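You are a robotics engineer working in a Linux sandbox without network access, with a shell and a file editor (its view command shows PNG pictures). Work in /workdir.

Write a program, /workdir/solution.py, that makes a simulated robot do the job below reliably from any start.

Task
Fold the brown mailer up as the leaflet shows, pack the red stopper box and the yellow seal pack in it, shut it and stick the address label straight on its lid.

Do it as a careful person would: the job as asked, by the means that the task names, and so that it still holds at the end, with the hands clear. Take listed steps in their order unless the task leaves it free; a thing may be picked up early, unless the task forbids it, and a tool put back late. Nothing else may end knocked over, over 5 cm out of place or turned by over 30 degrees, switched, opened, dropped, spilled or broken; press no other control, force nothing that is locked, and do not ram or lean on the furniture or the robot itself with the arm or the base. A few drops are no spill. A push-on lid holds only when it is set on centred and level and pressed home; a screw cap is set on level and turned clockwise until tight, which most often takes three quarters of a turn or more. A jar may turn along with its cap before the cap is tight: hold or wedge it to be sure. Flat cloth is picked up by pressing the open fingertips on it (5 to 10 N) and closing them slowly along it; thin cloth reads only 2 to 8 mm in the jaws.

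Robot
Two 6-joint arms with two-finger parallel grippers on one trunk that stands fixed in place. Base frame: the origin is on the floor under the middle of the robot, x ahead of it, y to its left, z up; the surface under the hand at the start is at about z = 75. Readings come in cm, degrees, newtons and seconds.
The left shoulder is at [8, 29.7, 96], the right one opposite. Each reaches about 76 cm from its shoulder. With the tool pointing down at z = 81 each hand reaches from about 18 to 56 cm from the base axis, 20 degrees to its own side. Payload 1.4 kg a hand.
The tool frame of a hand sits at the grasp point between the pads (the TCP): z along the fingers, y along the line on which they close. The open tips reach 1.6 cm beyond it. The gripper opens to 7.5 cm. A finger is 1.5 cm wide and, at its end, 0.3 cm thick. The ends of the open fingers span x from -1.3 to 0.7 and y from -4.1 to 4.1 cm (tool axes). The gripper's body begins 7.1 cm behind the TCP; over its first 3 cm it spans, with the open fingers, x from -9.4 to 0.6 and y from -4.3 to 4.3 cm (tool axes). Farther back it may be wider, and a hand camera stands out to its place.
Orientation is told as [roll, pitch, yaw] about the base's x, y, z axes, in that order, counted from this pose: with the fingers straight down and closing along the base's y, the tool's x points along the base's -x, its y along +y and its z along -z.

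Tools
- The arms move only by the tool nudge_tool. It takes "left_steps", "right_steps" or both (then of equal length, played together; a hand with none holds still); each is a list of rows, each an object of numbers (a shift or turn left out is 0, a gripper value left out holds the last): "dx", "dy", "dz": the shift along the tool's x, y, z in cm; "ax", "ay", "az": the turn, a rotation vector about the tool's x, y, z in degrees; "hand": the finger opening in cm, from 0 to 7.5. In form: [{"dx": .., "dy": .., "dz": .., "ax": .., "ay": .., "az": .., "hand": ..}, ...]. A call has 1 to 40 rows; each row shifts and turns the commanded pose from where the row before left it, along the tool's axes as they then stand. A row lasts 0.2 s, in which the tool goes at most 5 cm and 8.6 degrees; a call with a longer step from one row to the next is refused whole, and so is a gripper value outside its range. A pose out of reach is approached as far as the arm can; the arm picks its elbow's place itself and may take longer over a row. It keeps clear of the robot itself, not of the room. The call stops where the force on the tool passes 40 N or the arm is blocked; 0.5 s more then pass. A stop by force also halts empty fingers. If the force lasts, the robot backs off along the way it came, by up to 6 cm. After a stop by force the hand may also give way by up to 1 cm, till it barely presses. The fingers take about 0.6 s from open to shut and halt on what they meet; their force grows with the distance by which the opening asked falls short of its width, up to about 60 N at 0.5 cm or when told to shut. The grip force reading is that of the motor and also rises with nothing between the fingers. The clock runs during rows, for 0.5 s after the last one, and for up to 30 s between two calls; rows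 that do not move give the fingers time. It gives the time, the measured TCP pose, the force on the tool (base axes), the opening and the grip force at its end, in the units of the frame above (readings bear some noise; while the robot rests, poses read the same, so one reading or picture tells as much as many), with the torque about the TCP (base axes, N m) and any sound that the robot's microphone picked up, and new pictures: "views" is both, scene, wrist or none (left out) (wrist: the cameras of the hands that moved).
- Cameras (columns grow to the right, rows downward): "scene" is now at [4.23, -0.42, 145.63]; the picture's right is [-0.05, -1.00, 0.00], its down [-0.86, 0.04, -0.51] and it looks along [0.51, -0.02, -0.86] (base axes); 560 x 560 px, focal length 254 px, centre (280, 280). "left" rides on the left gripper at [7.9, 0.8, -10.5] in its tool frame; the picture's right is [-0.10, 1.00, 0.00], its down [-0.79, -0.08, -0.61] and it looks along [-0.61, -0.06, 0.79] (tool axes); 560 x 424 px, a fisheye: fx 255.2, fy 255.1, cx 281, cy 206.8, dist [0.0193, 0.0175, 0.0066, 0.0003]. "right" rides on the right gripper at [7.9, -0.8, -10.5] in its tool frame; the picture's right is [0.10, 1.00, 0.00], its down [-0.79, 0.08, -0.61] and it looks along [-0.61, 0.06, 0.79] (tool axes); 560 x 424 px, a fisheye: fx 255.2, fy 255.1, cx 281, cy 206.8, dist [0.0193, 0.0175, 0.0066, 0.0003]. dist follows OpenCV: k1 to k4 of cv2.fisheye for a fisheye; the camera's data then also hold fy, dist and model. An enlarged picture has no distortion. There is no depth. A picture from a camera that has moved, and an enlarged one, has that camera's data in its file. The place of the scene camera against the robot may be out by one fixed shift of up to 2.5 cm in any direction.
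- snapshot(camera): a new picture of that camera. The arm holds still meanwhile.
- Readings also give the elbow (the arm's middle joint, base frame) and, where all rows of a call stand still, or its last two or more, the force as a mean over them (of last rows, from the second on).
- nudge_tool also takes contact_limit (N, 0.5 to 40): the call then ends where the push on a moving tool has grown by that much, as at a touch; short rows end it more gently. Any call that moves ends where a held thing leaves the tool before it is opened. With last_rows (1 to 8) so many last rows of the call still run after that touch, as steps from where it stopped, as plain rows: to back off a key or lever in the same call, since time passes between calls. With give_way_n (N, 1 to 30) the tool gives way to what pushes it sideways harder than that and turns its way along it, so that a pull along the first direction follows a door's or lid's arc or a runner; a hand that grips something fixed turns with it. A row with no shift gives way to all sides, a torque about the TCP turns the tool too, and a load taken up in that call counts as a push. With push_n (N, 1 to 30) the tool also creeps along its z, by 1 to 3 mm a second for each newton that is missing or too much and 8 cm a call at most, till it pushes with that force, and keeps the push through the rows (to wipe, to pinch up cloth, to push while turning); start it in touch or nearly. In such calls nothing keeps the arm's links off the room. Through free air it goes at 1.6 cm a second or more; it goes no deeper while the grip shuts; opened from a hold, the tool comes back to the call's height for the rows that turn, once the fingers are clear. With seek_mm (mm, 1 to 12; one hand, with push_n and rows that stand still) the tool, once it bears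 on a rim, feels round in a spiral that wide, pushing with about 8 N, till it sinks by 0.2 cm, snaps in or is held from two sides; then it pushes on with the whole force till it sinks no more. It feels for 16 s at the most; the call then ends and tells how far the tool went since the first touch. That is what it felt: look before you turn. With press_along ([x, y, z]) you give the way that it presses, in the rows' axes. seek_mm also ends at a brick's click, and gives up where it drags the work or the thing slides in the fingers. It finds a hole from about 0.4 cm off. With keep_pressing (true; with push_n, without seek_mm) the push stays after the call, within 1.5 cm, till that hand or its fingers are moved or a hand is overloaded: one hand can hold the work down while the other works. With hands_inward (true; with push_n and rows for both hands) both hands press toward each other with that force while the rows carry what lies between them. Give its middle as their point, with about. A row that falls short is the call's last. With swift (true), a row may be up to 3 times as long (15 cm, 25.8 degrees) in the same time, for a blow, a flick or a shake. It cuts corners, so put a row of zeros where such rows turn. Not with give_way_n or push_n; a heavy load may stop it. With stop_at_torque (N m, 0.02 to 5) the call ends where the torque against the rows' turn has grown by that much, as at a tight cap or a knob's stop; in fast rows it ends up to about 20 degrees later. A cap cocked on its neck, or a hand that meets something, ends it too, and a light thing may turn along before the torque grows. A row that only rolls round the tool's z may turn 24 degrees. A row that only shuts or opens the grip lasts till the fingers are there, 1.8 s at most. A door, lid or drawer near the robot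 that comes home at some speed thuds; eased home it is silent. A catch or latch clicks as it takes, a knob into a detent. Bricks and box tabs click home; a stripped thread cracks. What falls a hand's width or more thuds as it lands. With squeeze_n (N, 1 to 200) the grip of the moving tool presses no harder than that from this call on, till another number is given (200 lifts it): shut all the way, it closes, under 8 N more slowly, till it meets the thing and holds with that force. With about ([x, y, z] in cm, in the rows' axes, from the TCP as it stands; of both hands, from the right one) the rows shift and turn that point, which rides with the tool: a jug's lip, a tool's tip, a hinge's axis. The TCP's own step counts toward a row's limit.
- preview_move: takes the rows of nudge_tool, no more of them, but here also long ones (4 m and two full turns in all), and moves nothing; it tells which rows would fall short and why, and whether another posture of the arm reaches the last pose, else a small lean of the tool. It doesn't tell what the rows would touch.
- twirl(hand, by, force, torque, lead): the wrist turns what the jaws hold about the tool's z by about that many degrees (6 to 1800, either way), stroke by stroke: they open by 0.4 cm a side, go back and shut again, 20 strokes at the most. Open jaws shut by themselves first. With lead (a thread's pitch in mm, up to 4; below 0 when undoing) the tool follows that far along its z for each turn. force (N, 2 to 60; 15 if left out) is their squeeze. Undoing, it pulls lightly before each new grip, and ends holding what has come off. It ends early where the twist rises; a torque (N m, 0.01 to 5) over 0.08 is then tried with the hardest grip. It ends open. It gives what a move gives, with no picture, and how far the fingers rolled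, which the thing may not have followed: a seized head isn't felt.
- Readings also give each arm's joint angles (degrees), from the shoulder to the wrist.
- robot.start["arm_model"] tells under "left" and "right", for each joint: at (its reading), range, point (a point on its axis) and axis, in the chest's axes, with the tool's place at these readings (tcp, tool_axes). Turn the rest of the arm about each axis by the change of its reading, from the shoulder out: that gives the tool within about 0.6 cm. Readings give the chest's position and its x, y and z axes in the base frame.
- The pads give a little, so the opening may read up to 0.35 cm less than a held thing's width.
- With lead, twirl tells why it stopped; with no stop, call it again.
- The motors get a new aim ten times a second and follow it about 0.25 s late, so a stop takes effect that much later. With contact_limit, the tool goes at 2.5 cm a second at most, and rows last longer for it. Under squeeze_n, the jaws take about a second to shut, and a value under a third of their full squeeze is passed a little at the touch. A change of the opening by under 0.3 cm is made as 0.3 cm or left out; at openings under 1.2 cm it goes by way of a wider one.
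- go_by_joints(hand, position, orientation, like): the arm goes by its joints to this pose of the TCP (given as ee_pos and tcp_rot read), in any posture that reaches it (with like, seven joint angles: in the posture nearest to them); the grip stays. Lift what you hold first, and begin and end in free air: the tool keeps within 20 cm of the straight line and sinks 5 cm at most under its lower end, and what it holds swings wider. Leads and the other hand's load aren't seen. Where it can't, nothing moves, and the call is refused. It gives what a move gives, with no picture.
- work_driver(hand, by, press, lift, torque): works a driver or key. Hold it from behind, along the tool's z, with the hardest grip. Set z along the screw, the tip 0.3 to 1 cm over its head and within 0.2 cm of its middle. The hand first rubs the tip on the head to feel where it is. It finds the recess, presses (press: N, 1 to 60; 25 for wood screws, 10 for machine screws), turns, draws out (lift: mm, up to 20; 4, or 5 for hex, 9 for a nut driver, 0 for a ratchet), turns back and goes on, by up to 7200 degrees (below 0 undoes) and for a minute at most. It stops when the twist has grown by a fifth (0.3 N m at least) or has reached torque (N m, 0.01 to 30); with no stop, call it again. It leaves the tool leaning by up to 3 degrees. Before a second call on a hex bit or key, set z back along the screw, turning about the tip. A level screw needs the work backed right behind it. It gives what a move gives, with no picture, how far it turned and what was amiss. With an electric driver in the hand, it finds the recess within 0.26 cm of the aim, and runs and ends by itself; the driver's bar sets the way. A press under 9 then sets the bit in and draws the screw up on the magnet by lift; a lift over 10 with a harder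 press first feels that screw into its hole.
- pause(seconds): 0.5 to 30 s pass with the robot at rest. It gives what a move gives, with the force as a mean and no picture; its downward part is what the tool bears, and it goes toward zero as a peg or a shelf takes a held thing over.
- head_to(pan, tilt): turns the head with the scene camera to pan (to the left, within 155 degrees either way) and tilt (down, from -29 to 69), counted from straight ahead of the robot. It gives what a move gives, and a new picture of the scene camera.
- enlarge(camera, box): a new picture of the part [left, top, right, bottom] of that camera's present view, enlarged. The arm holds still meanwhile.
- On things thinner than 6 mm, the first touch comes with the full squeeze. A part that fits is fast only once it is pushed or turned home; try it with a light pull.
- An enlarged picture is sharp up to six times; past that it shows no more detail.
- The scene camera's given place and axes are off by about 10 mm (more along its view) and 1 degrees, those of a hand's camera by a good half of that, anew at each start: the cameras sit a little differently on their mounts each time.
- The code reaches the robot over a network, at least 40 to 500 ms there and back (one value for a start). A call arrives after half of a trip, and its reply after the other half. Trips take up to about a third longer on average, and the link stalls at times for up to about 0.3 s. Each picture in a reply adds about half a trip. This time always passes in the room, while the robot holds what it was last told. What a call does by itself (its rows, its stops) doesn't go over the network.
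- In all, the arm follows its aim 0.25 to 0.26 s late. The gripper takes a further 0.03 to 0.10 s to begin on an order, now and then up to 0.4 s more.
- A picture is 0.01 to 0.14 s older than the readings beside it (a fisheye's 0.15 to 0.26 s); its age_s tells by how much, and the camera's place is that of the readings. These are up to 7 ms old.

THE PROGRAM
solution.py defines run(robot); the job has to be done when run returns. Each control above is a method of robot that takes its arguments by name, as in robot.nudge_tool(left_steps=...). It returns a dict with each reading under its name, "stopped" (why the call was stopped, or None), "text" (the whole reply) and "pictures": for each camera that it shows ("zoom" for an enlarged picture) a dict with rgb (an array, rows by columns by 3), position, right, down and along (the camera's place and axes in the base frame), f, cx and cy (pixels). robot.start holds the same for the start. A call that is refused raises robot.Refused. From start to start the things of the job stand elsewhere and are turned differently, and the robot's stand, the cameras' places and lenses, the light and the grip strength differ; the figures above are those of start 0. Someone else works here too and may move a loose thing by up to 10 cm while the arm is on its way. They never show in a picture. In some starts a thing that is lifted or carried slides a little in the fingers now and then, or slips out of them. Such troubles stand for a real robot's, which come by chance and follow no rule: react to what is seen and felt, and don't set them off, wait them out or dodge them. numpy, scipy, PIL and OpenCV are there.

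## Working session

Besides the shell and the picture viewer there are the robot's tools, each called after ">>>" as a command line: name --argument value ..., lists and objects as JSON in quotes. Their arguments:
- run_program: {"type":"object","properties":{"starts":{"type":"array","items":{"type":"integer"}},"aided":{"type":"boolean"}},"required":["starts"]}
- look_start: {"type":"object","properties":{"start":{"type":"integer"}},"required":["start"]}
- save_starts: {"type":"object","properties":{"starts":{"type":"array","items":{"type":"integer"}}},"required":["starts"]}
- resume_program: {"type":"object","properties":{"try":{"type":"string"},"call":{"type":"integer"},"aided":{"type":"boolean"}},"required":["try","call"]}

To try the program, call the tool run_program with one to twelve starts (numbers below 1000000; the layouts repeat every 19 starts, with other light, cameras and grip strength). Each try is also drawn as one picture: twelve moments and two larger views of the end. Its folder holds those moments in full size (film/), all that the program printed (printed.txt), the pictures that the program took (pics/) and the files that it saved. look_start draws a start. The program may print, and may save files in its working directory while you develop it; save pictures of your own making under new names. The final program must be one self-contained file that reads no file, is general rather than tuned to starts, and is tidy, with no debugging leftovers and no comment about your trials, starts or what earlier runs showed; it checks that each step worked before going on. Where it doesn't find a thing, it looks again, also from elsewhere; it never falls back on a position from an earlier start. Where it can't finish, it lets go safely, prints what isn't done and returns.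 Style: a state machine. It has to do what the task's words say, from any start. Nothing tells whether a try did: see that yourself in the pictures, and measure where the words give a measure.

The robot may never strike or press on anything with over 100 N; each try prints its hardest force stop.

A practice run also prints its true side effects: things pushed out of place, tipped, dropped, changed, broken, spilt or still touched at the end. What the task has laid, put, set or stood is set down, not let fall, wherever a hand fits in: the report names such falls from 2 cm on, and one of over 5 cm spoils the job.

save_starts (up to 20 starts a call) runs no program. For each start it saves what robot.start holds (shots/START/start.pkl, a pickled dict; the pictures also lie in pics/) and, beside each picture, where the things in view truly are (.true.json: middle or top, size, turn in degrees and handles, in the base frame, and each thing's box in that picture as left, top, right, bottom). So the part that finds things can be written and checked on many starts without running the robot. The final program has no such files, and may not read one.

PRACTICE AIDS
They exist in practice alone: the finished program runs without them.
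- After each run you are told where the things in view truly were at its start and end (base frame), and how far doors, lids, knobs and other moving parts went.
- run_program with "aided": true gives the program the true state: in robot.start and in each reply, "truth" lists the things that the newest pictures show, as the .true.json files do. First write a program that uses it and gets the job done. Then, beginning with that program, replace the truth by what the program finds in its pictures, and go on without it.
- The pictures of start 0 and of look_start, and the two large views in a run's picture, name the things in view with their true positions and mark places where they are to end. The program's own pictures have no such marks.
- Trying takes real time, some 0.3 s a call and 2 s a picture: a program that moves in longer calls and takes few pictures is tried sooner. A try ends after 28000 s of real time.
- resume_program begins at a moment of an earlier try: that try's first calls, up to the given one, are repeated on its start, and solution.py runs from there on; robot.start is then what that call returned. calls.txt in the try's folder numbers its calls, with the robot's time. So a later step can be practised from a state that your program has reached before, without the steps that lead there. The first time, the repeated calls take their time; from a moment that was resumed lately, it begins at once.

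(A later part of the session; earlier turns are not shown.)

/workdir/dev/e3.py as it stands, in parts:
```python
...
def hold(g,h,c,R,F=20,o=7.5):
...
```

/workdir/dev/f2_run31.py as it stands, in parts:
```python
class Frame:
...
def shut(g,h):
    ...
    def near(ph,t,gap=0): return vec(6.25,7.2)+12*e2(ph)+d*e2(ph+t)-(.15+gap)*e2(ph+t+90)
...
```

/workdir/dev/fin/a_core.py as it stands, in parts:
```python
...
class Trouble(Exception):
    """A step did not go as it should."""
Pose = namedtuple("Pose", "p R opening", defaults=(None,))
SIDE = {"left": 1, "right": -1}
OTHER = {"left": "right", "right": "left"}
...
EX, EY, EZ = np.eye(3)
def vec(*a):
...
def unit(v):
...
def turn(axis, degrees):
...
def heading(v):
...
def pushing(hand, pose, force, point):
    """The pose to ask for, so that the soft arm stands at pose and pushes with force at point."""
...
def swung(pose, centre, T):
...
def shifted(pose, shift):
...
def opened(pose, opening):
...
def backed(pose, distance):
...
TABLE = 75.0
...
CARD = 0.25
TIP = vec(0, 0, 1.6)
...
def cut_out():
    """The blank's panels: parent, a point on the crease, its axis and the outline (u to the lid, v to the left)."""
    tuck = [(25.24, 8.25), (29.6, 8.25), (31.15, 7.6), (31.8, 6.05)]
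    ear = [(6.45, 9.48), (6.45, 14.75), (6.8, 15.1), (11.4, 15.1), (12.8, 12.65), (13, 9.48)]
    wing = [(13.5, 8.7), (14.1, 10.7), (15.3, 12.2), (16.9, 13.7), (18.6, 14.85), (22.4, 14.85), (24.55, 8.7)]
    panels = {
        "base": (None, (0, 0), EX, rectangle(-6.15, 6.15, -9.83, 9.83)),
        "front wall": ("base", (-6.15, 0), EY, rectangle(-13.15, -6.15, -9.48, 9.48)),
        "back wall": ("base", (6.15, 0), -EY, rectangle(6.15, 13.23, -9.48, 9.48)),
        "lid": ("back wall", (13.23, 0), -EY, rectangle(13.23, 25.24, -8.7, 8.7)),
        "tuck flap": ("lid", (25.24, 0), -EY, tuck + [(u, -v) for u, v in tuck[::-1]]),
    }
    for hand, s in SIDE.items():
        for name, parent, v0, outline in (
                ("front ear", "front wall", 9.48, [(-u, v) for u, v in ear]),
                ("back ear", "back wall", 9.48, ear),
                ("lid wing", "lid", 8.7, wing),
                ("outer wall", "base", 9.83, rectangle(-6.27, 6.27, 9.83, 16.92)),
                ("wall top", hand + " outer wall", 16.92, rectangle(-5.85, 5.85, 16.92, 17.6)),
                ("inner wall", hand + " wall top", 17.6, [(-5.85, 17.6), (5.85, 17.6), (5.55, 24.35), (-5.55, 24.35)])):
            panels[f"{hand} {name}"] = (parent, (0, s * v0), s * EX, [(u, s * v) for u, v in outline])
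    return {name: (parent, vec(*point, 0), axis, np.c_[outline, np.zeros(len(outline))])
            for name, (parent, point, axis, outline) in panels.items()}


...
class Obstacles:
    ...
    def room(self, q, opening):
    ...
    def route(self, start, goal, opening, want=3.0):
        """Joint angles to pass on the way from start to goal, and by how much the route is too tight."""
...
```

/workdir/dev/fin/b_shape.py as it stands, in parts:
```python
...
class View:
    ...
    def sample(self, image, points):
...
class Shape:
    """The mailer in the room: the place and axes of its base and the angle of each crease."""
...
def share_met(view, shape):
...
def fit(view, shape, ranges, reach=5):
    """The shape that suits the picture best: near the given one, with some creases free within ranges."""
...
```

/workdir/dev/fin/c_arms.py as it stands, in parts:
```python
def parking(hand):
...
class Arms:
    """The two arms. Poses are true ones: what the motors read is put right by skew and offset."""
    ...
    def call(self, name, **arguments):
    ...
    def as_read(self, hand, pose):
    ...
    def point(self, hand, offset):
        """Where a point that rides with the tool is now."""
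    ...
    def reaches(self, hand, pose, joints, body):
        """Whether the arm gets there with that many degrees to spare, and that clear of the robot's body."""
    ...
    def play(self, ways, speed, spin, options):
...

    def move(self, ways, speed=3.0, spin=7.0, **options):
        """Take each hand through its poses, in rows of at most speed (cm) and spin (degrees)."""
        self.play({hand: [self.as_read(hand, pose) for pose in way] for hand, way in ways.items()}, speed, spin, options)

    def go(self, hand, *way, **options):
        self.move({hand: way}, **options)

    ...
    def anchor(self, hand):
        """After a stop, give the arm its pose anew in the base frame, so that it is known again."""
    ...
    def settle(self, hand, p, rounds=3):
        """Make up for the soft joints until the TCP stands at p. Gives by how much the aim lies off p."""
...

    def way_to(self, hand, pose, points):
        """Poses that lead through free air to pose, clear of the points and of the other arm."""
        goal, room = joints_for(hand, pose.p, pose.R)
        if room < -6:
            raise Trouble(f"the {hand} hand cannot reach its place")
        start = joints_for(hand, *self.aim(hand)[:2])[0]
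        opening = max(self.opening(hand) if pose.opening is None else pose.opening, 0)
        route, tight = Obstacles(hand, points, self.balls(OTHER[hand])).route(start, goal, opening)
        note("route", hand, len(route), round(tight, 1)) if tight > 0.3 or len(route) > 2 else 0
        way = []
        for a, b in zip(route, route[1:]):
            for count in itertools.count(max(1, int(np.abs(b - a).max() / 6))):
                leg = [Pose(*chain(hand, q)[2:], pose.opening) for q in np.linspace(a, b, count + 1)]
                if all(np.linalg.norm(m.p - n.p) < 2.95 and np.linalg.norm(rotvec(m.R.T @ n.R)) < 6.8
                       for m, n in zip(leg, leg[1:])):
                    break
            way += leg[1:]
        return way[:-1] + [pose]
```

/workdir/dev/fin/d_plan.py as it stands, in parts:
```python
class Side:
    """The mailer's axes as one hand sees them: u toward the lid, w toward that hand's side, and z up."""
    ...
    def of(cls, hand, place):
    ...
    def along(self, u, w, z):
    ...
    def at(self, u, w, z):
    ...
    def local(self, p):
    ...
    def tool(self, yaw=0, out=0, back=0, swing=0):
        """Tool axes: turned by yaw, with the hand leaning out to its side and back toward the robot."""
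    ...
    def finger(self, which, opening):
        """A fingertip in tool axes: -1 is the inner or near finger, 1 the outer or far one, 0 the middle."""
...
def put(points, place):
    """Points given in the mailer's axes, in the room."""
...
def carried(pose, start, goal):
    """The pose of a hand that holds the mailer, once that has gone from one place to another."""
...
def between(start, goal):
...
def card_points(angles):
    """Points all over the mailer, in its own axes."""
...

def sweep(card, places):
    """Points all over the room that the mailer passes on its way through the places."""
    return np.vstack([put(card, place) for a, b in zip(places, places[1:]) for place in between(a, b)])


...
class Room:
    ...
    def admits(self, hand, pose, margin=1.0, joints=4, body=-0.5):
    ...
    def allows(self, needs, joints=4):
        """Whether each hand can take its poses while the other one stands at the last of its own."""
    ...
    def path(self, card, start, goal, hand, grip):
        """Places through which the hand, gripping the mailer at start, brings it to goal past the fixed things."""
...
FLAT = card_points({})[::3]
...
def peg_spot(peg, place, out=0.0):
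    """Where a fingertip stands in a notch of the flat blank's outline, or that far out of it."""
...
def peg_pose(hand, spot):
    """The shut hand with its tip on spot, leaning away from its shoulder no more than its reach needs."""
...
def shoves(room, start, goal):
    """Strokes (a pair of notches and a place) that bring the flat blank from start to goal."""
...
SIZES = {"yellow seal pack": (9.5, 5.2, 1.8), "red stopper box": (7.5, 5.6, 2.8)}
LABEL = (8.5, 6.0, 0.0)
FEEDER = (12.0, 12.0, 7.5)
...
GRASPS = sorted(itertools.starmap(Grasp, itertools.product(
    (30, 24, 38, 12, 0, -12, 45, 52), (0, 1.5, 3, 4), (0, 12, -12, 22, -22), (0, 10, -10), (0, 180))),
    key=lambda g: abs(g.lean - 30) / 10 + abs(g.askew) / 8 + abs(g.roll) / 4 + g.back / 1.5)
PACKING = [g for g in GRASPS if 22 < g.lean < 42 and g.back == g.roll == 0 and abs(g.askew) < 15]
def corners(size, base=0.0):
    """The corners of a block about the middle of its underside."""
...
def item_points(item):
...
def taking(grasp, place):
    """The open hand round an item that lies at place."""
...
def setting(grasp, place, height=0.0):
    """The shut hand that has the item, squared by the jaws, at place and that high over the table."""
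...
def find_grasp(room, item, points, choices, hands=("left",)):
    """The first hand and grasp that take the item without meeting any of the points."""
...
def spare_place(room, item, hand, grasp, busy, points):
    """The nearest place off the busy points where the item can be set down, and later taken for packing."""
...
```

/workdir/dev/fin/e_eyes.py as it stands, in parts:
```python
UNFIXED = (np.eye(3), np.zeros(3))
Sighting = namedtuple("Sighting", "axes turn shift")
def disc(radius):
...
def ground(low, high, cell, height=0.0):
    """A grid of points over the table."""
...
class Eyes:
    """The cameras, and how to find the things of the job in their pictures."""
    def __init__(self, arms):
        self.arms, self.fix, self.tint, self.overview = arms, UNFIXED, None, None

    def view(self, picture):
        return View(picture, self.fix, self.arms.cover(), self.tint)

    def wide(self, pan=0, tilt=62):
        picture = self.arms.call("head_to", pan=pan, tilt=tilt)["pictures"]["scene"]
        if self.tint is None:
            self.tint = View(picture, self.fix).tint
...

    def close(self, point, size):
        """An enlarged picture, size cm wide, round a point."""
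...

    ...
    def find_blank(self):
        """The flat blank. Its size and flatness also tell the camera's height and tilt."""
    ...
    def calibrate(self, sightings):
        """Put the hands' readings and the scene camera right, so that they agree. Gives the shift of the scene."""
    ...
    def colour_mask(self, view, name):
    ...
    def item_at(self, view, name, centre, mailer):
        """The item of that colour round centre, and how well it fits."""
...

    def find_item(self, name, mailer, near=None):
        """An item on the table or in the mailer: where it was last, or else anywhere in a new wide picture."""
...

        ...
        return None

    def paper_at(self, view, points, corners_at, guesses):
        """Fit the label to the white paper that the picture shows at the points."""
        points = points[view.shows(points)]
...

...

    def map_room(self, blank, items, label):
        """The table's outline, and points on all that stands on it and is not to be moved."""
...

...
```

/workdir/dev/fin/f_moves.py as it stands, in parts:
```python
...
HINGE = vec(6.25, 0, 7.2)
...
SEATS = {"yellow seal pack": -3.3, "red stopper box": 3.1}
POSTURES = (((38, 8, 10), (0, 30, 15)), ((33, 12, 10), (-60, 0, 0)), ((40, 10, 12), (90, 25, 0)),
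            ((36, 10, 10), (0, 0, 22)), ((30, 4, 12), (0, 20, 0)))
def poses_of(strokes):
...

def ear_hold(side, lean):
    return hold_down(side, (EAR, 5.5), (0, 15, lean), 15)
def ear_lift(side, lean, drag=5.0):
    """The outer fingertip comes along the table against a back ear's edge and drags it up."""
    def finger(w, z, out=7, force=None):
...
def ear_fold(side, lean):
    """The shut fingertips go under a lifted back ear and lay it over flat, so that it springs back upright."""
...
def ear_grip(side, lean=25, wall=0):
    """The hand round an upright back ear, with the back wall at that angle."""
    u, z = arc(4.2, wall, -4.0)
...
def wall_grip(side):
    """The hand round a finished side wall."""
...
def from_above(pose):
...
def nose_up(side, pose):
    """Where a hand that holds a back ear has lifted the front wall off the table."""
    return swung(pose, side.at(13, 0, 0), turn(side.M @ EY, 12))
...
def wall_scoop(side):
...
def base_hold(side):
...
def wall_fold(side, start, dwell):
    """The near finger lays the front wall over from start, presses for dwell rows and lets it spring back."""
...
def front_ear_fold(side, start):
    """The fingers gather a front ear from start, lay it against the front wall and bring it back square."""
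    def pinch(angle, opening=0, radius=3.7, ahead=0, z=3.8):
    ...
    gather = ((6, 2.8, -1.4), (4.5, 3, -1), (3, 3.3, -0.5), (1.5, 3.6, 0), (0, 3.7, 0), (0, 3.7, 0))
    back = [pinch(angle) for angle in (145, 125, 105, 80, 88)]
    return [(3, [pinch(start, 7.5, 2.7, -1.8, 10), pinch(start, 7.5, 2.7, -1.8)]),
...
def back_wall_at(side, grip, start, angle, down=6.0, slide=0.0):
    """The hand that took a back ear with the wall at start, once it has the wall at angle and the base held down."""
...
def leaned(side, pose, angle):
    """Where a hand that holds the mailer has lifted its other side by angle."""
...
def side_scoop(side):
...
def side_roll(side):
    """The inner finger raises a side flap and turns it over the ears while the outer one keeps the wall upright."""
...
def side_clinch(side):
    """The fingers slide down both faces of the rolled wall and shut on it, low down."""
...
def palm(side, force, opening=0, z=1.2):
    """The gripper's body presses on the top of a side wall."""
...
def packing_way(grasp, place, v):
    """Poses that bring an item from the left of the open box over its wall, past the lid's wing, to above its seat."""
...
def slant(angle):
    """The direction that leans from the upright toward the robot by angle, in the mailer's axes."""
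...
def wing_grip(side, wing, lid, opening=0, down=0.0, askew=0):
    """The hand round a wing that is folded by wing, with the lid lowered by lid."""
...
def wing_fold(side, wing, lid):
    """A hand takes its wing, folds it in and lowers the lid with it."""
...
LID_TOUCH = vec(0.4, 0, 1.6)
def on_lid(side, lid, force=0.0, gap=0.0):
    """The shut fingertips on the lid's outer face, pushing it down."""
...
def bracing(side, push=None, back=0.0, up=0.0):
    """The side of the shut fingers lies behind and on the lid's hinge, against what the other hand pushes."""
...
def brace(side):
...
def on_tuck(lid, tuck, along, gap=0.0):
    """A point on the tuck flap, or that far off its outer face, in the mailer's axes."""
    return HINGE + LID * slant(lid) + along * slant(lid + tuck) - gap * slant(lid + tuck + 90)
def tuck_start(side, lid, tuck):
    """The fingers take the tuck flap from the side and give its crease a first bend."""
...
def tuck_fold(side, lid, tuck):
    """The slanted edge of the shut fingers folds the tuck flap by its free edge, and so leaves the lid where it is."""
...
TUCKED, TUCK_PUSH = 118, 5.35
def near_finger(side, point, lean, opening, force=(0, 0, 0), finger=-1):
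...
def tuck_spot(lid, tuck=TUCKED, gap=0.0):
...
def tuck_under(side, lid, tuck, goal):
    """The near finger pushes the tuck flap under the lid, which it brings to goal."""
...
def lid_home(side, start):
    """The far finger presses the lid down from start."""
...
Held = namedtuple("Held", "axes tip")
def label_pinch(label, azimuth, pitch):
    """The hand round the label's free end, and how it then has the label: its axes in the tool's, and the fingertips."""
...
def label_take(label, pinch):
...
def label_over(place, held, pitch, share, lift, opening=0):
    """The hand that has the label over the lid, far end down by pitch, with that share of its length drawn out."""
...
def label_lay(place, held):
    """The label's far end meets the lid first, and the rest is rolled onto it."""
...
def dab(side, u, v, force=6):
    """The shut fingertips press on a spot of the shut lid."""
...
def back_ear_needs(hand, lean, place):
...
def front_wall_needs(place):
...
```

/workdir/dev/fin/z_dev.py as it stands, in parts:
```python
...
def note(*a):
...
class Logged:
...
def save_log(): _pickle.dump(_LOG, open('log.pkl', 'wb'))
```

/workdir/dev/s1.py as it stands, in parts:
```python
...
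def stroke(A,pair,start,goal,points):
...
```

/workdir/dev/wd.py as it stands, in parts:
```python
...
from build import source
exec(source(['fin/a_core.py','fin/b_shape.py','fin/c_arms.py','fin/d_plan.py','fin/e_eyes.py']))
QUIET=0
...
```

```bash
cd /workdir/dev; python - <<'E'
def sub(f,a,b,n=1):
    s=open(f).read();assert a in s,(f,a);open(f,'w').write(s.replace(a,b,n))
sub('fin/f_moves.py','(145, 125, 105, 80, 88)','(145, 125, 105, 77, 88)')
sub('fin/f_moves.py','def ear_hold(','''def peg_shove(hand, pair, start, goal):
    """One of two fingertips that stand in notches of the flat blank and take it along over the table."""
    mine, other = pair if hand == "left" else pair[::-1]

    def peg(place, out=0.0, height=0.0, squeeze=0.0, down=0.0, toward=None):
        spot = peg_spot(mine, place, out)
        force = squeeze * unit(peg_spot(other, place, out) - spot) - down * EZ
        if toward is not None:
            force += 2.2 * unit(peg_spot(mine, toward) - spot + 1e-6)
        return pushing(hand, peg_pose(hand, spot + EZ * height), force, spot + EZ * height)

    places = between(start, goal)
    return [(2, [peg(start, 2.5, 5), peg(start, 2.5, 1.3)]),
            (0.6, [peg(start, 2.5, down=5), peg(start, squeeze=3.5, down=5)]),
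            (1.2, [peg(b, squeeze=1, down=5.5, toward=2 * b - a) for a, b in zip(places, places[1:])]),
            (1.5, [peg(goal, 1, down=1), peg(goal, 1.5, 2), peg(goal, 1.5, 7)])]


def ear_hold(''')
sub('fin/c_arms.py','def way_to(self, hand, pose, points):','def way_to(self, hand, pose, points, want=3.0):')
sub('fin/c_arms.py','.route(start, goal, opening)','.route(start, goal, opening, want)')
sub('fin/c_arms.py','''    def move(self, ways, speed=3.0, spin=7.0, **options):
        """Take each hand through its poses, in rows of at most speed (cm) and spin (degrees)."""
        self.play({hand: [self.as_read(hand, pose) for pose in way] for hand, way in ways.items()}, speed, spin, options)
''','''    def move(self, ways, speed=3.0):
        """Take each hand through its poses, in rows of at most speed (cm)."""
        ways = {hand: [self.as_read(hand, pose) for pose in way] for hand, way in ways.items()}
        self.play(ways, speed, min(7, 2 + 2.5 * speed), {})
''')
sub('fin/c_arms.py','''    def go(self, hand, *way, **options):
        self.move({hand: way}, **options)''','''    def go(self, hand, *way, speed=3.0):
        self.move({hand: way}, speed)''')
sub('fin/d_plan.py','def sweep(','''def near(place, goal, slack):
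    return (np.abs(place - goal) < slack).all()


def sweep(''')
s=open('fin/e_eyes.py').read()
s=s.replace('UNFIXED = (','GAZES = ((0, 62), (22, 56), (-22, 56), (0, 48))\nUNFIXED = (',1)
s=s.replace('''    def wide(self, pan=0, tilt=62):
        picture = self.arms.call("head_to", pan=pan, tilt=tilt)["pictures"]["scene"]
''','''    def wide(self, gaze=None):
        pan, tilt = gaze or self.gaze
        picture = self.arms.call("head_to", pan=pan, tilt=tilt)["pictures"]["scene"]
''').replace('''arms, UNFIXED, None, None
''','''arms, UNFIXED, None, None
        self.gaze = GAZES[0]
''').replace('''    def close(self, point, size):''','''    def search(self, finder, *arguments):
        """Try a finder on a new wide picture and, if need be, with the head turned elsewhere."""
        for gaze in dict.fromkeys((self.gaze, *GAZES)):
            self.wide(gaze)
            found = finder(*arguments)
            if found is not None:
                break
        if gaze != self.gaze:
            self.wide()
        return found

    def close(self, point, size):''')
a=s.index('    def find_item(');b=s.index('    def paper_at(')
s=s[:a]+'''    def item_near(self, name, mailer, centre):
        for _ in range(2):
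            centre = vec(*centre[:2], TABLE)
            item, overlap = self.item_at(self.close(centre, 26), name, centre, mailer)
            note("item", name, item and item.place, item and item.size[2], overlap)
            if item is None or np.linalg.norm(item.place[:2] - centre[:2]) < 3:
                break
            centre = item.place
        return item if overlap > 0.78 else None

    def find_item(self, name, mailer):
        """An item, on the table or in the mailer."""
        view, grid = self.overview, ground((15, -50), (90, 60), 0.4, 1.5)
        mask = view.sample(self.colour_mask(view, name).astype(np.float32), grid) > 0.5
        mask = cv2.morphologyEx(mask.astype(np.uint8), cv2.MORPH_CLOSE, disc(4))
        _, _, stats, middles = cv2.connectedComponentsWithStats(cv2.morphologyEx(mask, cv2.MORPH_OPEN, disc(2)))
        areas = stats[:, cv2.CC_STAT_AREA] * 0.4 ** 2
        for i in np.argsort(np.abs(np.log(areas / 60)))[:3]:
            item = 8 < areas[i] < 140 and self.item_near(name, mailer, grid[round(middles[i, 1]), round(middles[i, 0])])
            if item:
                return item
        return None

'''+s[b:]
s=s.replace('''    def map_room(''','''    def label_at(self, middle, M):
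        """How a label expected at middle with axes M lies in its plane (shift and turn), and how well that fits."""
        points = (ground((-6, -4.5), (6, 4.5), 0.15).reshape(-1, 3) - EZ * TABLE) @ M.T + middle
        return self.paper_at(self.close(middle, 20), points,
                             lambda x: (put(corners(LABEL), x) - EZ * TABLE) @ M.T + middle, [np.zeros(3)])

    def map_room(''')
open('fin/e_eyes.py','w').write(s)
E
cat > fin/g_job.py <<'E'
def both(crease, value):
    return {f"{hand} {crease}": value for hand in SIDE}


def flap(hand, outer, top, inner):
    return {f"{hand} outer wall": outer, f"{hand} wall top": top, f"{hand} inner wall": inner}


OPEN_BOX = {"front wall": 90, "back wall": 90, **both("front ear", 90), **both("back ear", 90),
            **flap("left", 90, 90, 90), **flap("right", 90, 90, 90)}
UNSEEN = ground((20, -60), (80, 60), 2, FEEDER[2] + 0.5).reshape(-1, 3)


class Bench:
    """What the robot knows of the work before it, and the skills that the steps share."""

    def __init__(self, robot):
        self.arms = Arms(robot)
        self.eyes = Eyes(self.arms)
        self.shape = self.room = self.zone = self.load = None
        self.items, self.stations = {}, {}

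    @property
    def place(self):
        return vec(*self.shape.origin[:2], heading(self.shape.M[:, 0]))

    def side(self, hand):
        return Side(hand, self.shape.origin, self.shape.M)

    def angle(self, crease):
        return self.shape.angles.get(crease, 0)

    def card(self):
        return card_points(self.shape.angles)

    def expect(self, angles=(), place=None):
        """Note what a move should have done to the mailer."""
        x, y, yaw = self.place if place is None else place
        self.shape = Shape(vec(x, y, TABLE), turn(EZ, yaw), {**self.shape.angles, **dict(angles)})

    def look(self, ranges=()):
        """See where the mailer is, and how the creases stand that may be anywhere within ranges."""
        ranges, points, fits = dict(ranges), put(self.card(), self.place), []
        low, high = points.min(0), points.max(0)
        for reach in (3, 12):
            view = self.eyes.close((low + high) / 2, (high - low).max() + 3 * reach + 4)
            shape = fit(view, self.shape, ranges, reach)[1]
            fits.append((share_met(view, shape), shape))
            if fits[-1][0] > 0.5:
                break
        share, shape = max(fits, key=lambda result: result[0])
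        note("  look", share, vec(*shape.origin[:2], heading(shape.M[:, 0])), *[f"{n} {shape.angles[n]:.0f}" for n in ranges])
        if share < 0.3:
            raise Trouble("the mailer does not look as it should")
        self.expect({name: shape.angles[name] for name in ranges}, vec(*shape.origin[:2], heading(shape.M[:, 0])))

    def confirm(self):
        """With a hand about to touch it, make sure that the mailer is still where it was."""
        before = self.place
        self.look()
        if not near(self.place, before, (1.2, 1.2, 4)):
            raise Trouble("the mailer has been moved")

    def find(self, name):
        known = self.items.get(name)
        item = known and self.eyes.item_near(name, self.shape, known.place)
        item = item or self.eyes.search(self.eyes.find_item, name, self.shape)
        if not item:
            raise Trouble(f"did not find the {name}")
        self.items[name] = item
        return item

    def obstacles(self, but=None):
        if self.room is None:
            return UNSEEN
        things = [item_points(item) for name, item in self.items.items() if name != but]
        return np.vstack([put(self.card(), self.place), self.room.fixed] + things)

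    def travel(self, hand, pose, *more, want=3.0, but=None):
        self.arms.go(hand, *self.arms.way_to(hand, pose, self.obstacles(but), want), *more)

    def work(self, hand, strokes):
        for speed, way in strokes:
            self.arms.go(hand, *way, speed=speed)

    def reach(self, hand, strokes, confirm=False):
        """Go through free air to where the strokes begin, and make them."""
        (speed, way), *rest = strokes
        if confirm or speed < 3:
            self.travel(hand, way[0])
            if confirm:
                self.confirm()
            self.work(hand, [(speed, way[1:])] * (len(way) > 1) + rest)
        else:
            self.travel(hand, *way)
            self.work(hand, rest)

    def together(self, strokes):
        """Both hands go to where their strokes begin, and make them in step."""
        for hand in SIDE:
            self.travel(hand, strokes[hand][0][1][0])
        self.confirm()
        for (speed, left), (_, right) in zip(strokes["left"], strokes["right"]):
            self.arms.move({"left": left, "right": right}, speed)

    def park(self, *hands):
        for hand in hands or SIDE:
            if np.linalg.norm(self.arms.aim(hand).p - parking(hand).p) > 0.1:
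                self.travel(hand, parking(hand))
            self.arms.anchor(hand)

    def check_hold(self, hand):
        if not 0.08 < self.arms.opening(hand) < 1.5:
            raise Trouble(f"the {hand} hand has no hold on the card")

    def take(self, hand, grip, squeeze=200, confirm=True):
        """Grip an upright part of the mailer from above. Gives the hand's pose."""
        self.reach(hand, [(3, from_above(grip))], confirm)
        self.arms.grip(hand, 0, squeeze)
        self.check_hold(hand)
        return opened(self.arms.pose(hand), 0)

    def release(self, hand, up=8.0, back=0.0):
        """Ease off, open the fingers and draw them away."""
        pose = self.arms.pose(hand)
        self.arms.go(hand, pose, speed=1)
        self.arms.grip(hand, 3)
        self.arms.go(hand, shifted(backed(pose, back), up * EZ), speed=2)

    def lift_off(self, hand, up=9.0):
        pose = self.arms.pose(hand)
        self.arms.go(hand, pose, shifted(pose, up * EZ), speed=2)

    def carry(self, hand, goal):
        aim = self.arms.aim(hand)
        self.arms.go(hand, *[carried(aim, self.place, place) for place in between(self.place, goal)[1:]], speed=1.5)
        self.expect(place=goal)
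        self.check_hold(hand)

    def haul(self, hand, grip, goal, squeeze=200):
        """Take hold of the mailer and slide it to goal. The hand keeps its hold."""
        places = [] if near(self.place, goal, (1, 1, 3)) else self.room.path(self.card(), self.place, goal, hand, grip)
        self.take(hand, grip, squeeze)
        for place in places:
            self.carry(hand, place)
        self.look()
        for _ in range(2):
            if near(self.place, goal, (1, 1, 3)):
                break
            self.carry(hand, goal)
            self.look()

    def pick(self, name, hand, grasp):
        item = self.items[name]
        pose = taking(grasp, item.place)
        self.travel(hand, shifted(pose, 4.5 * EZ))
        slack = self.arms.settle(hand, pose.p + 4.5 * EZ)
        self.arms.go(hand, shifted(pose, slack), speed=1)
        if self.arms.pose(hand).p[2] > pose.p[2] + 1.3:
            raise Trouble(f"a finger came down on something beside the {name}")
        self.arms.settle(hand, pose.p, 1)
        self.arms.grip(hand, 0, 25)
        if abs(self.arms.opening(hand) + 0.15 - item.size[1]) > 0.6:
            raise Trouble(f"did not get the {name} squarely")
        self.load = name, hand, grasp
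        self.arms.go(hand, opened(shifted(pose, 5.5 * EZ), 0), speed=1)

    def check_load(self):
        name, hand, _ = self.load
        if self.arms.opening(hand) < self.items[name].size[1] - 1:
            self.load = None
            raise Trouble(f"the {name} slipped out of the fingers")

    def set_down(self, place, heights, floor=0.0):
        """Lower the carried item onto place, by way of these heights, and open the fingers."""
        name, hand, grasp = self.load
        self.check_load()
        slack = self.arms.settle(hand, setting(grasp, place, heights[0]).p)
        for height in heights[1:]:
            pose = setting(grasp, place, height)
            self.arms.go(hand, shifted(pose, slack), speed=1)
            if self.arms.pose(hand).p[2] > pose.p[2] + 1.3:
                self.arms.go(hand, setting(grasp, place, heights[0]), speed=1)
                raise Trouble(f"the {name} met something on its way down")
        self.check_load()
        self.arms.settle(hand, setting(grasp, place, floor + 0.05).p, 2)
        self.arms.grip(hand, min(7.5, self.items[name].size[1] + (0.7 if floor else 2)))
        self.items[name], self.load = self.items[name]._replace(place=place), None

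    def set_on_table(self, place):
        name, hand, grasp = self.load
        self.travel(hand, setting(grasp, place, 5.5), want=5.5, but=name)
        self.set_down(place, (5.5, 0.7))
        self.arms.go(hand, shifted(self.arms.aim(hand), 5.5 * EZ), speed=1.5)

    def packing_points(self, name):
        """What will stand in the way when that item is taken to be packed."""
        others = [item_points(item) for other, item in self.items.items() if other != name]
        return np.vstack([put(card_points(OPEN_BOX), self.stations["lid"])] + others)

    def put_aside(self, name, busy):
        item = self.items[name]
        choice = find_grasp(self.room, item, self.obstacles(name), GRASPS, SIDE)
        if not choice:
            raise Trouble(f"found no way to take the {name}")
        others = [item_points(thing) for other, thing in self.items.items() if other != name]
        place = spare_place(self.room, item, *choice, np.vstack([busy] + others), self.packing_points(name))
        note("aside", name, *choice, item.place, place)
        self.pick(name, *choice)
        self.set_on_table(place)
        self.park()

    def clear(self, places):
        """Put aside the items that lie where the mailer will pass, or where they could not be taken for packing."""
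        passing = sweep(self.card()[::3], [self.place, *places])
        busy = np.vstack([self.zone, passing])
        tree = cKDTree(busy[:, :2])
        for name in SIZES:
            item = self.find(name)
            if tree.query(item_points(item)[:, :2])[0].min() < 1.5:
                self.put_aside(name, busy)
            elif not find_grasp(self.room, item, self.packing_points(name), PACKING):
                self.put_aside(name, busy)

    def let_go(self):
        """After trouble: put back what is carried, free the fingers and take the hands away."""
        def free(hand):
            pose, opening = self.arms.pose(hand), self.arms.opening(hand)
            if np.linalg.norm(pose.p - parking(hand).p) > 3:
                self.arms.go(hand, pose, speed=1)
                self.arms.grip(hand, min(7.5, opening + 2 * (opening > 0.05)))
                self.arms.go(hand, backed(pose, 3), shifted(backed(pose, 5), 4 * EZ), speed=1)

        steps = [lambda: self.load and self.set_on_table(self.items[self.load[0]].place)]
        steps += [functools.partial(step, hand) for step in (free, self.park) for hand in ("right", "left")]
        for step in steps:
            try:
                step()
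            except Trouble as trouble:
                print("While letting go:", trouble)
        self.load = None


class Job(Bench):
    """The state machine.

    A state starts with the hands parked. It looks whether its step is done and, if so, gives the next state.
    If not, it does the step and gives itself, so that the result is checked.
    """

    def __init__(self, robot):
        super().__init__(robot)
        self.visits, self.latched = Counter(), set()

    def run(self):
        state = self.survey
        while state:
            self.visits[state] += 1
            note("==", state.__name__, self.visits[state], "t", self.arms.now["time"])
            if self.visits[state] > self.TRIES.get(state.__name__, 6):
                steps = list(self.LEFT_TO_DO)
                print("Not done:", "; ".join(self.LEFT_TO_DO[step] for step in steps[steps.index(state.__name__):]))
                return
            try:
                self.park()
                state = state()
            except Trouble as trouble:
                print(f"Trouble in {state.__name__}: {trouble}")
                note("TROUBLE", trouble)
                self.let_go()

    TRIES = {"survey": 3, "fold_back_ears": 14, "fold_front_ears": 7, "pack": 10}
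    LEFT_TO_DO = {
        "survey": "finding the things", "fold_back_ears": "the back ears", "raise_front_wall": "the front wall",
        "fold_front_ears": "the front ears", "roll_left_side": "the back and left walls",
        "roll_right_side": "the right wall", "pack": "packing", "shut_lid": "shutting the lid", "stick_label": "the label"}

    def survey(self):
        """Find everything, get cameras and hands to agree, and choose where each step is done."""
        self.room = None
        for self.eyes.gaze in GAZES:
            self.eyes.wide()
            self.shape = self.eyes.find_blank()
            if self.shape:
                break
        else:
            raise Trouble("did not find the flat mailer")
        sightings = {hand: self.sight(hand) for hand in SIDE}
        self.confirm()
        self.expect(place=self.place + self.eyes.calibrate(sightings))
        label = self.eyes.search(self.eyes.find_label)
        if label is None:
            raise Trouble("did not find the label")
        self.room = self.eyes.map_room(self.shape, [self.find(name) for name in SIZES], label)
        self.plan()
        return self.fold_back_ears

    def sight(self, hand):
        seen = []
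        for spot, lean in POSTURES:
            if len(seen) < 3:
                self.travel(hand, Side.of(hand, np.zeros(3)).tip(spot, lean))
                seen += filter(None, [self.eyes.sight(hand, self.shape)])
        self.park(hand)
        if len(seen) < 2:
            raise Trouble(f"the {hand} hand's camera did not see the mailer")
        return seen

    def plan(self):
        half_done = card_points({**OPEN_BOX, **flap("right", 0, 0, 0)})[::3]
        wishes = {"front wall": ((43, 2, 0), FLAT, front_wall_needs),
                  "front ears": ((37, 0, 0), FLAT, front_ears_needs),
                  "lid": ((43, 7, 0), card_points(OPEN_BOX)[::3], lid_needs)}
        self.stations = {name: self.room.station(*wish) for name, wish in wishes.items()}
        self.stations["left side"] = self.room.station(self.stations["front ears"] + (3, 0, 0), FLAT, left_side_needs)
        self.stations["right side"] = self.room.station(self.stations["lid"], half_done, right_side_needs)
        note("stations", *self.stations.values())
        scoop = poses_of(side_scoop(Side.of("left", self.stations["left side"])))
        places = [self.stations[name] for name in ("front wall", "front ears", "left side")]
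        self.zone = np.vstack([sweep(FLAT, places), put(half_done, self.stations["right side"]),
                               [pose.p + vec(x, 1, 0) for pose in scoop for x in (-1, 2, 5)]])

    def fold_back_ears(self):
        self.look(both("back ear", (0, 110)))
        flat = [hand for hand in SIDE if self.angle(hand + " back ear") < 74]
        if not flat:
            return self.raise_front_wall
        for hand, lean in itertools.product(flat, (4, 14)):
            if self.room.allows(back_ear_needs(hand, lean, self.place)):
                self.clear([self.place])
                self.fold_back_ear(hand, lean)
                return self.fold_back_ears
        goal = self.room.station((35, 2, 0), FLAT, both_ears_needs)
        hand = OTHER[flat[0]]
        if len(flat) == 1 and self.room.admits(hand, ear_grip(self.side(hand))):
            self.clear([goal])
            self.haul(hand, ear_grip(self.side(hand)), goal)
            self.release(hand)
        else:
            pair, goal = shoves(self.room, self.place, goal)[0]
            note("shove", pair, goal)
            self.clear([goal])
            self.together({hand: peg_shove(hand, pair, self.place, goal) for hand in SIDE})
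            self.expect(place=goal)
        return self.fold_back_ears

    def fold_back_ear(self, hand, lean):
        ear, holder = hand + " back ear", OTHER[hand]
        self.reach(holder, ear_hold(self.side(holder), lean), confirm=True)
        self.look()
        for drag in (5, 6.5, 8):
            if self.angle(ear) < 8:
                self.reach(hand, ear_lift(self.side(hand), lean, drag))
                self.expect({ear: 10})
                self.look({ear: (0, 35)})
        if self.angle(ear) < 8:
            raise Trouble(f"the {ear} did not come up")
        self.reach(hand, ear_fold(self.side(hand), lean))
        self.expect({ear: 88})
        self.lift_off(holder)

    def raise_front_wall(self):
        self.look({"front wall": (0, 110)})
        wall = self.angle("front wall")
        if wall > 84.5:
            return self.fold_front_ears
        station, start = self.stations["front wall"], wall
        if wall < 15 or not self.room.allows(front_wall_needs(self.place)):
            self.clear([station])
            self.haul("left", ear_grip(self.side("left")), station)
            if wall < 15:
                self.scoop_front_wall()
            self.release("left")
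        self.reach("left", base_hold(self.side("left")))
        self.look({"front wall": (0, 45)} if wall < 15 else ())
        if self.angle("front wall") < 8:
            raise Trouble("the finger did not get under the front wall")
        strokes = wall_fold(self.side("right"), 22 if wall < 15 else max(start, 36), 25 if wall > 70 else 7)
        (self.work if wall < 15 else self.reach)("right", strokes)
        self.expect({"front wall": 88, **both("front ear", -20)})
        self.lift_off("left", 11)
        self.park()
        self.look(both("front ear", (-50, 10)))
        return self.raise_front_wall

    def scoop_front_wall(self):
        """The left hand tips the blank up by its ear, so that a finger of the right one gets under the front wall."""
        above, under = wall_scoop(self.side("right"))
        level = self.arms.aim("left")
        self.reach("right", [above])
        self.arms.go("left", nose_up(self.side("left"), level), speed=0.6)
        self.work("right", [under])
        self.arms.go("left", level, speed=0.6)
        self.expect({"front wall": 22}, self.place + (0.7, 0, 0))

    def fold_front_ears(self):
        self.look(both("front ear", (-50, 110)))
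        open_ears = [hand for hand in SIDE if self.angle(hand + " front ear") < 70]
        if not open_ears:
            return self.roll_left_side
        hand = open_ears[0]
        ear, holder, station = hand + " front ear", OTHER[hand], self.stations["front ears"]
        self.clear([station])
        self.haul(holder, ear_grip(self.side(holder), 25 if hand == "left" else 8), station)
        strokes = front_ear_fold(self.side(hand), max(10, self.angle(ear)))
        self.reach(hand, strokes[:2])
        self.check_hold(hand)
        self.work(hand, strokes[2:])
        self.expect({ear: 86})
        self.release(holder)
        return self.fold_front_ears

    def side_is_done(self, hand, more=()):
        self.look({**dict(more), **flap(hand, (0, 92), (0, 95), (-10, 110))})
        if hand in self.latched and self.angle(hand + " outer wall") > 80:
            self.expect({**flap(hand, 90, 90, 90), hand + " front ear": 90, hand + " back ear": 90})
            return True
        self.latched.discard(hand)
        return False

    def roll_left_side(self):
        if self.side_is_done("left", {"back wall": (0, 95)}):
            return self.roll_right_side
        self.clear([self.stations["left side"]])
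        self.raise_back_wall()
        self.roll_side("left", 15)
        self.release("right")
        return self.roll_left_side

    def raise_back_wall(self):
        """The left hand starts the back wall by its ear; the right one takes over and holds it upright."""
        first = self.angle("back wall") < 22
        if first:
            station = self.stations["front ears"]
            if not near(self.place, station, (1.5, 2.5, 7)):
                self.haul("left", ear_grip(self.side("left")), station)
                self.release("left")
            side = self.side("left")
            grip = self.take("left", ear_grip(side, -2))
            self.arms.go("left", *[back_wall_at(side, grip, 0, angle) for angle in (0, 15, 38)], speed=0.8)
            self.expect({"back wall": 37})
            self.look({"back wall": (15, 50)})
        side, start = self.side("right"), self.angle("back wall")
        grip = self.take("right", ear_grip(side, start - 36, start), confirm=not first)
        self.arms.go("right", back_wall_at(side, grip, start, start), speed=0.8)
        if first:
            self.release("left", 0, 7)
            self.arms.go("left", Pose(self.arms.aim("left").p + side.along(-3, -10, 3), self.side("left").tool(0, 10, 20)))
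        slide, aim = np.clip(self.stations["left side"][0] - self.place[0], 0, 4), 88
        steps = zip(np.linspace(start, aim, 5), np.linspace(0, slide, 5))
        self.arms.go("right", *[back_wall_at(side, grip, start, angle, 4, shift) for angle, shift in steps], speed=0.8)
        self.expect({"back wall": 86}, self.place + (0.8 * slide, 0, 0))
        for _ in range(4):
            self.check_hold("right")
            self.look({"back wall": (65, 98)})
            if abs(self.angle("back wall") - 88) < 1.5:
                return
            aim += 88 - self.angle("back wall")
            self.arms.go("right", back_wall_at(side, grip, start, aim, 5, slide), speed=0.8)
        raise Trouble("the back wall did not come upright")

    def roll_right_side(self):
        if self.side_is_done("right"):
            self.expect(OPEN_BOX)
            return self.pack
        self.haul("left", wall_grip(self.side("left")), self.stations["right side"], 25)
        self.roll_side("right", 20)
        self.release("left", 7)
        return self.roll_right_side

    def roll_side(self, hand, tilt):
        """With the other hand holding the mailer: roll a side flap over the ears and seat its tabs."""
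        holder, outer, clicks = OTHER[hand], hand + " outer wall", self.arms.clicks
        if self.angle(outer) > 80:
            last = side_roll(self.side(hand))[0][1][-1]
            self.reach(hand, [(1.5, [shifted(last, 7 * EZ), last])])
        else:
            above, under = side_scoop(self.side(hand))
            level, flat = self.arms.aim(holder), self.angle(outer) < 25
            self.reach(hand, [above])
            if flat:
                self.arms.go(holder, leaned(self.side(holder), level, tilt), speed=0.6)
            self.work(hand, [under])
            if flat:
                self.arms.go(holder, level, speed=0.6)
                self.expect({outer: 17})
                self.look({outer: (0, 35)})
            self.work(hand, side_roll(self.side(hand)))
            self.expect({**flap(hand, 90, 92, 55), hand + " front ear": 90, hand + " back ear": 90})
            self.look({hand + " wall top": (0, 100), hand + " inner wall": (0, 100)})
            if self.angle(hand + " wall top") + self.angle(hand + " inner wall") < 70:
                raise Trouble(f"the {hand} flap did not roll over")
        self.work(hand, side_clinch(self.side(hand)))
        self.expect(flap(hand, 90, 80, 100))
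        self.seat_tabs(hand, clicks)
        self.arms.grip(hand, 2.2)
        side = self.side(hand)
        self.arms.go(hand, palm(side, 0, 2.2, 2.5), opened(wall_grip(side), 2.2), speed=1)
        self.arms.go(hand, opened(shifted(wall_grip(side), 7 * EZ), 3), speed=2)
        if self.arms.clicks > clicks:
            self.latched.add(hand)
            self.expect(flap(hand, 90, 90, 90))

    def seat_tabs(self, hand, clicks):
        """Press the wall's top with the jaws lightly shut, till its tabs click into their slots."""
        for force in (13, 16, 20):
            self.look()
            side = self.side(hand)
            self.arms.grip(hand, 0, 5)
            self.arms.go(hand, palm(side, 4), palm(side, force), speed=0.4)
            if self.arms.clicks == clicks:
                rocked = [swung(palm(side, force), side.at(0, 9.5, 7.5), turn(side.M @ EX, a)) for a in (4, -4, 0)]
                self.arms.go(hand, *rocked, speed=0.3)
            if self.arms.clicks > clicks:
                return
            self.arms.go(hand, opened(self.arms.pose(hand), 0), speed=1)
            self.arms.grip(hand, 0)

    def pack(self):
        self.look()
        if not near(self.place, self.stations["lid"], (2, 2.5, 6)):
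            self.haul("left", wall_grip(self.side("left")), self.stations["lid"], 25)
            self.release("left", 7)
            return self.pack
        for name, v in SEATS.items():
            item = self.find(name)
            u_low, v_low, _ = self.side("left").local(put(corners(item.size), item.place)).min(0)
            u_high, v_high, _ = self.side("left").local(put(corners(item.size), item.place)).max(0)
            inside = abs(u_low + u_high) < 10 and abs(v_low + v_high) < 16
            note("seat", name, vec(u_low, u_high, v_low, v_high))
            if inside and u_low > -5.4 and -8.2 < v_low and v_high < (8.2 if v > 0 else 0.4):
                continue
            choice = find_grasp(self.room, item, self.obstacles(name), PACKING)
            if choice:
                self.put_in(name, choice[1], v)
            elif not inside:
                self.put_aside(name, self.zone)
            else:
                continue
            return self.pack
        return self.shut_lid

    def put_in(self, name, grasp, v):
        self.pick(name, "left", grasp)
        way = packing_way(grasp, self.place, v)
        self.travel("left", way[0], want=5.5, but=name)
        self.check_load()
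        self.look()
        self.arms.go("left", *packing_way(grasp, self.place, v), speed=2)
        self.set_down(vec(*put(vec(0.4, v, 0), self.place)[:2], self.place[2]), (9.2, 5, 1.1), CARD)
        out = shifted(self.arms.aim("left"), self.side("left").along(-1, -0.4 * np.sign(v), 10))
        self.arms.go("left", out, speed=1.2)
        self.arms.go("left", shifted(out, self.side("left").along(-3.5, 16 - v, 2)))

    def shut_lid(self):
        self.look({"lid": (-10, 95), "tuck flap": (-15, 100), **both("lid wing", (-5, 95))})
        lid = self.angle("lid")
        if lid > 84:
            self.expect({"lid": 90, "tuck flap": 90, **both("lid wing", 90)})
            return self.stick_label
        if lid > 58:
            raise Trouble("the tuck flap is outside the front wall")
        if lid < 18 or min(self.angle(hand + " lid wing") for hand in SIDE) < 70:
            self.fold_wings()
        elif lid < 40:
            self.lower_lid()
        if self.angle("lid") < 36:
            raise Trouble("the lid did not stay down")
        holder = self.side("left")
        self.reach("left", brace(holder))
        self.crease_tuck(holder)
        self.tuck_in(holder)
        return self.shut_lid

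    def fold_wings(self):
        lid = self.angle("lid")
        self.together({hand: wing_fold(self.side(hand), min(self.angle(hand + " lid wing"), 65), lid) for hand in SIDE})
        for hand in SIDE:
            self.check_hold(hand)
        self.expect({"lid": 47, "tuck flap": -5, **both("lid wing", 90)})
        self.arms.go("right", wing_grip(self.side("right"), 95, 49, down=5))
        self.leave_wing("left")
        self.lower_lid(held=True)

    def leave_wing(self, hand):
        pose = self.arms.pose(hand)
        self.arms.go(hand, pose)
        self.arms.grip(hand, 1.5)
        self.arms.go(hand, backed(pose, 5.5), speed=1)
        self.arms.go(hand, shifted(backed(pose, 5.5), self.side(hand).along(3, 5, 3)))

    def lower_lid(self, held=False):
        """A fingertip bends the lid down so far that it springs back to half shut."""
        self.look({"lid": (15, 60)})
        side, lid = self.side("left"), self.angle("lid")
        self.reach("left", [(3, [on_lid(side, lid, gap=4), on_lid(side, lid, gap=1)]), (0.6, [on_lid(side, lid, 2.5)])])
        if held:
            self.leave_wing("right")
        goal, force = 66, 4
        for _ in range(2):
            steps = zip(np.linspace(lid, goal, 4), np.linspace(2.5, force, 4))
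            self.arms.go("left", *[on_lid(side, *step) for step in steps], speed=0.8)
            for _ in range(3):
                u, _, z = side.local(self.arms.point("left", LID_TOUCH)) - HINGE
                short = goal - 1 - np.degrees(np.arctan2(-u, z))
                note("lid short", short, force)
                if not 2.5 < short < 30:
                    break
                force += short / 3
                self.arms.go("left", on_lid(side, goal, force), speed=0.5)
            self.arms.go("left", *[on_lid(side, goal, force)] * 3, on_lid(side, goal), on_lid(side, 42, gap=2), speed=1)
            self.expect({"lid": 44, "tuck flap": 0})
            self.look({"lid": (15, 60)})
            side, lid = self.side("left"), self.angle("lid")
            if lid > 41:
                break
            goal += min(10, 47 - lid)

    def braced(self, holder, stroke, pushes):
        """The right hand makes a stroke while the left one pushes back on the lid's hinge."""
        self.arms.move({"right": stroke[1], "left": [bracing(holder, push) for push in pushes]}, stroke[0])

    def crease_tuck(self, holder):
        self.look({"lid": (30, 58)})
        if self.angle("tuck flap") < 8:
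            strokes = tuck_start(self.side("right"), self.angle("lid"), self.angle("tuck flap"))
            self.reach("right", strokes[:2])
            self.check_hold("right")
            self.work("right", strokes[2:])
            self.expect({"lid": 45, "tuck flap": 12})
            self.look({"lid": (30, 58), "tuck flap": (0, 30)})
        for _ in range(3):
            if self.angle("tuck flap") > 42:
                return
            approach, fold, away = tuck_fold(self.side("right"), self.angle("lid"), self.angle("tuck flap"))
            self.reach("right", [approach])
            self.braced(holder, fold, (3, 3.7, 4))
            self.braced(holder, away, (2.5,))
            self.expect({"lid": 44, "tuck flap": 50})
            self.look({"lid": (25, 62), "tuck flap": (0, 75)})
        if self.angle("tuck flap") <= 42:
            raise Trouble("the tuck flap did not take a crease")

    def tuck_in(self, holder):
        """Push the tuck flap under, take that corner between the fingers and lead it down behind the front wall."""
        side, start, extra = self.side("right"), np.clip(self.angle("lid"), 40, 48), np.zeros(3)

        def lag(lid):
            """How far the near finger is off its spot on the flap; the force is put right by that."""
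            tip = side.local(self.arms.point("right", side.finger(-1, self.arms.opening("right"))))
            off = (tuck_spot(lid) - tip) * (1, 0, 1)
            extra[:] += np.clip(off, -1.5, 1.5) * (1.07, 0, 2.67) * (np.abs(off) > 0.25)
            note("lag", lid, off, extra)
            return off

        def corner(lid, opening, down=0.0):
            force = TUCK_PUSH * slant(lid + TUCKED + 90) + down * slant(lid + 90) + extra
            return near_finger(side, tuck_spot(lid), 32 + (lid - start) / 2, opening, force)

        approach, under = tuck_under(side, self.angle("lid"), self.angle("tuck flap"), start)
        self.reach("right", [approach])
        self.braced(holder, under, np.linspace(2.5, 4, 6))
        for _ in range(4):
            if lag(start) @ slant(start + TUCKED + 90) < 0.5:
                break
            self.arms.go("right", corner(start, 5.6), speed=0.5)
        else:
            raise Trouble("the tuck flap did not go under the lid")
        span = 3.8 / np.sin(np.radians(122 - start)) + 0.2
        self.arms.go("right", *[corner(start, opening) for opening in (5.2, span + 0.4, span)], speed=0.5)
        lag(start)
        for step in range(1, 9):
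            lid = min(start + 7 * step, 67)
            self.arms.go("right", corner(lid, span, min(3, 1.5 * step)), speed=0.5)
            if lag(lid)[2] > -0.5 and lid == 67:
                break
        over, home = lid_home(side, 67)
        self.braced(holder, over, (1, 0))
        self.work("right", [home])
        self.expect({"lid": 90, "tuck flap": 90})
        self.arms.go("left", bracing(holder, None, 1), bracing(holder, None, 2, 8), speed=1.5)
        self.lift_off("right", 8)

    def stick_label(self):
        self.look({"lid": (60, 95)})
        if self.angle("lid") < 84:
            return self.shut_lid
        (u, v, askew), overlap = self.eyes.label_at(put(vec(0, -1.75, 7.5), self.place), self.shape.M)
        note("on lid", u, v, askew, overlap)
        if overlap > 0.7 and self.visits[self.stick_label] > 1:
            print(f"Done. The label lies {abs(askew):.0f} degrees off straight.")
            return None
        held = self.take_label()
        lay = label_lay(self.place, held)
        self.work("right", lay[:2])
        left = self.side("left")
        first = dab(left, 2, -0.5)
        self.reach("left", [(3, [shifted(first[0], 4.5 * EZ), first[0]]), (0.6, first[1:])])
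        self.work("right", lay[2:])
        self.park("right")
        spots = ((0, -1.75), (-3.2, 0.2), (-3.2, -3.7), (0, -3.7), (3.2, -3.7), (3.2, 0.2))
        self.arms.go("left", first[1], first[0], speed=1)
        for spot in spots:
            above, on, pressing = dab(left, *spot)
            self.arms.go("left", above, speed=2)
            self.arms.go("left", on, pressing, pressing, on, above, speed=0.7)
        self.lift_off("left", 6)
        return self.stick_label

    def take_label(self):
        """Peel the label off its feeder and bring it over the lid. Gives how it sits in the fingers."""
        label = self.eyes.search(self.eyes.find_label)
        if label is None:
            raise Trouble("did not find the label")
        for joints, azimuth, pitch in itertools.product((8, 2), (35, 28, 42, 20, 50), (20, 28, 35, 12)):
            pinch, held = label_pinch(label, azimuth, pitch)
            strokes, shown = label_take(label, pinch), label_over(self.place, held, 12, 1.35, 0.7)
            poses = poses_of(strokes + label_lay(self.place, held)) + [shown]
            if all(self.arms.reaches("right", pose, joints, 0) for pose in poses):
                break
        else:
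            raise Trouble("cannot reach the label")
        note("label grasp", azimuth, pitch, joints)
        self.reach("right", strokes[:2])
        self.arms.settle("right", pinch.p, 2)
        self.arms.grip("right", 0, 15)
        self.work("right", strokes[2:])
        self.look()
        shown = label_over(self.place, held, 12, 1.35, 0.7)
        self.travel("right", shifted(shown, 5 * EZ), shown, want=8)
        M = self.arms.pose("right").R @ held.axes
        (u, v, askew), overlap = self.eyes.label_at(self.arms.point("right", TIP) - M @ held.tip, M)
        note("in hand", u, v, askew, overlap)
        if overlap < 0.5:
            raise Trouble("the label is not in the fingers")
        if overlap < 0.75:
            return held
        return Held(held.axes @ turn(EZ, askew), (held.tip - vec(u, v, 0)) @ turn(EZ, askew))


def run(robot):
    job = Job(robot)
    job.run()
E
cat > fin/z_run.py <<'E'
_run = run
def run(robot):
    try: _run(Logged(robot))
    finally: save_log()
E
cat > b.sh <<'E'
#!/bin/bash
cd /workdir/dev; python build.py fin/a_core.py fin/b_shape.py fin/c_arms.py fin/d_plan.py fin/e_eyes.py fin/f_moves.py fin/z_dev.py fin/g_job.py fin/z_run.py "$@"
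E
chmod +x b.sh; ./b.sh; python -c "import pyflakes" 2>&1
```

```text
2405 lines
Traceback (most recent call last):
  File "<string>", line 1, in <module>
    import pyflakes
ModuleNotFoundError: No module named 'pyflakes'
```

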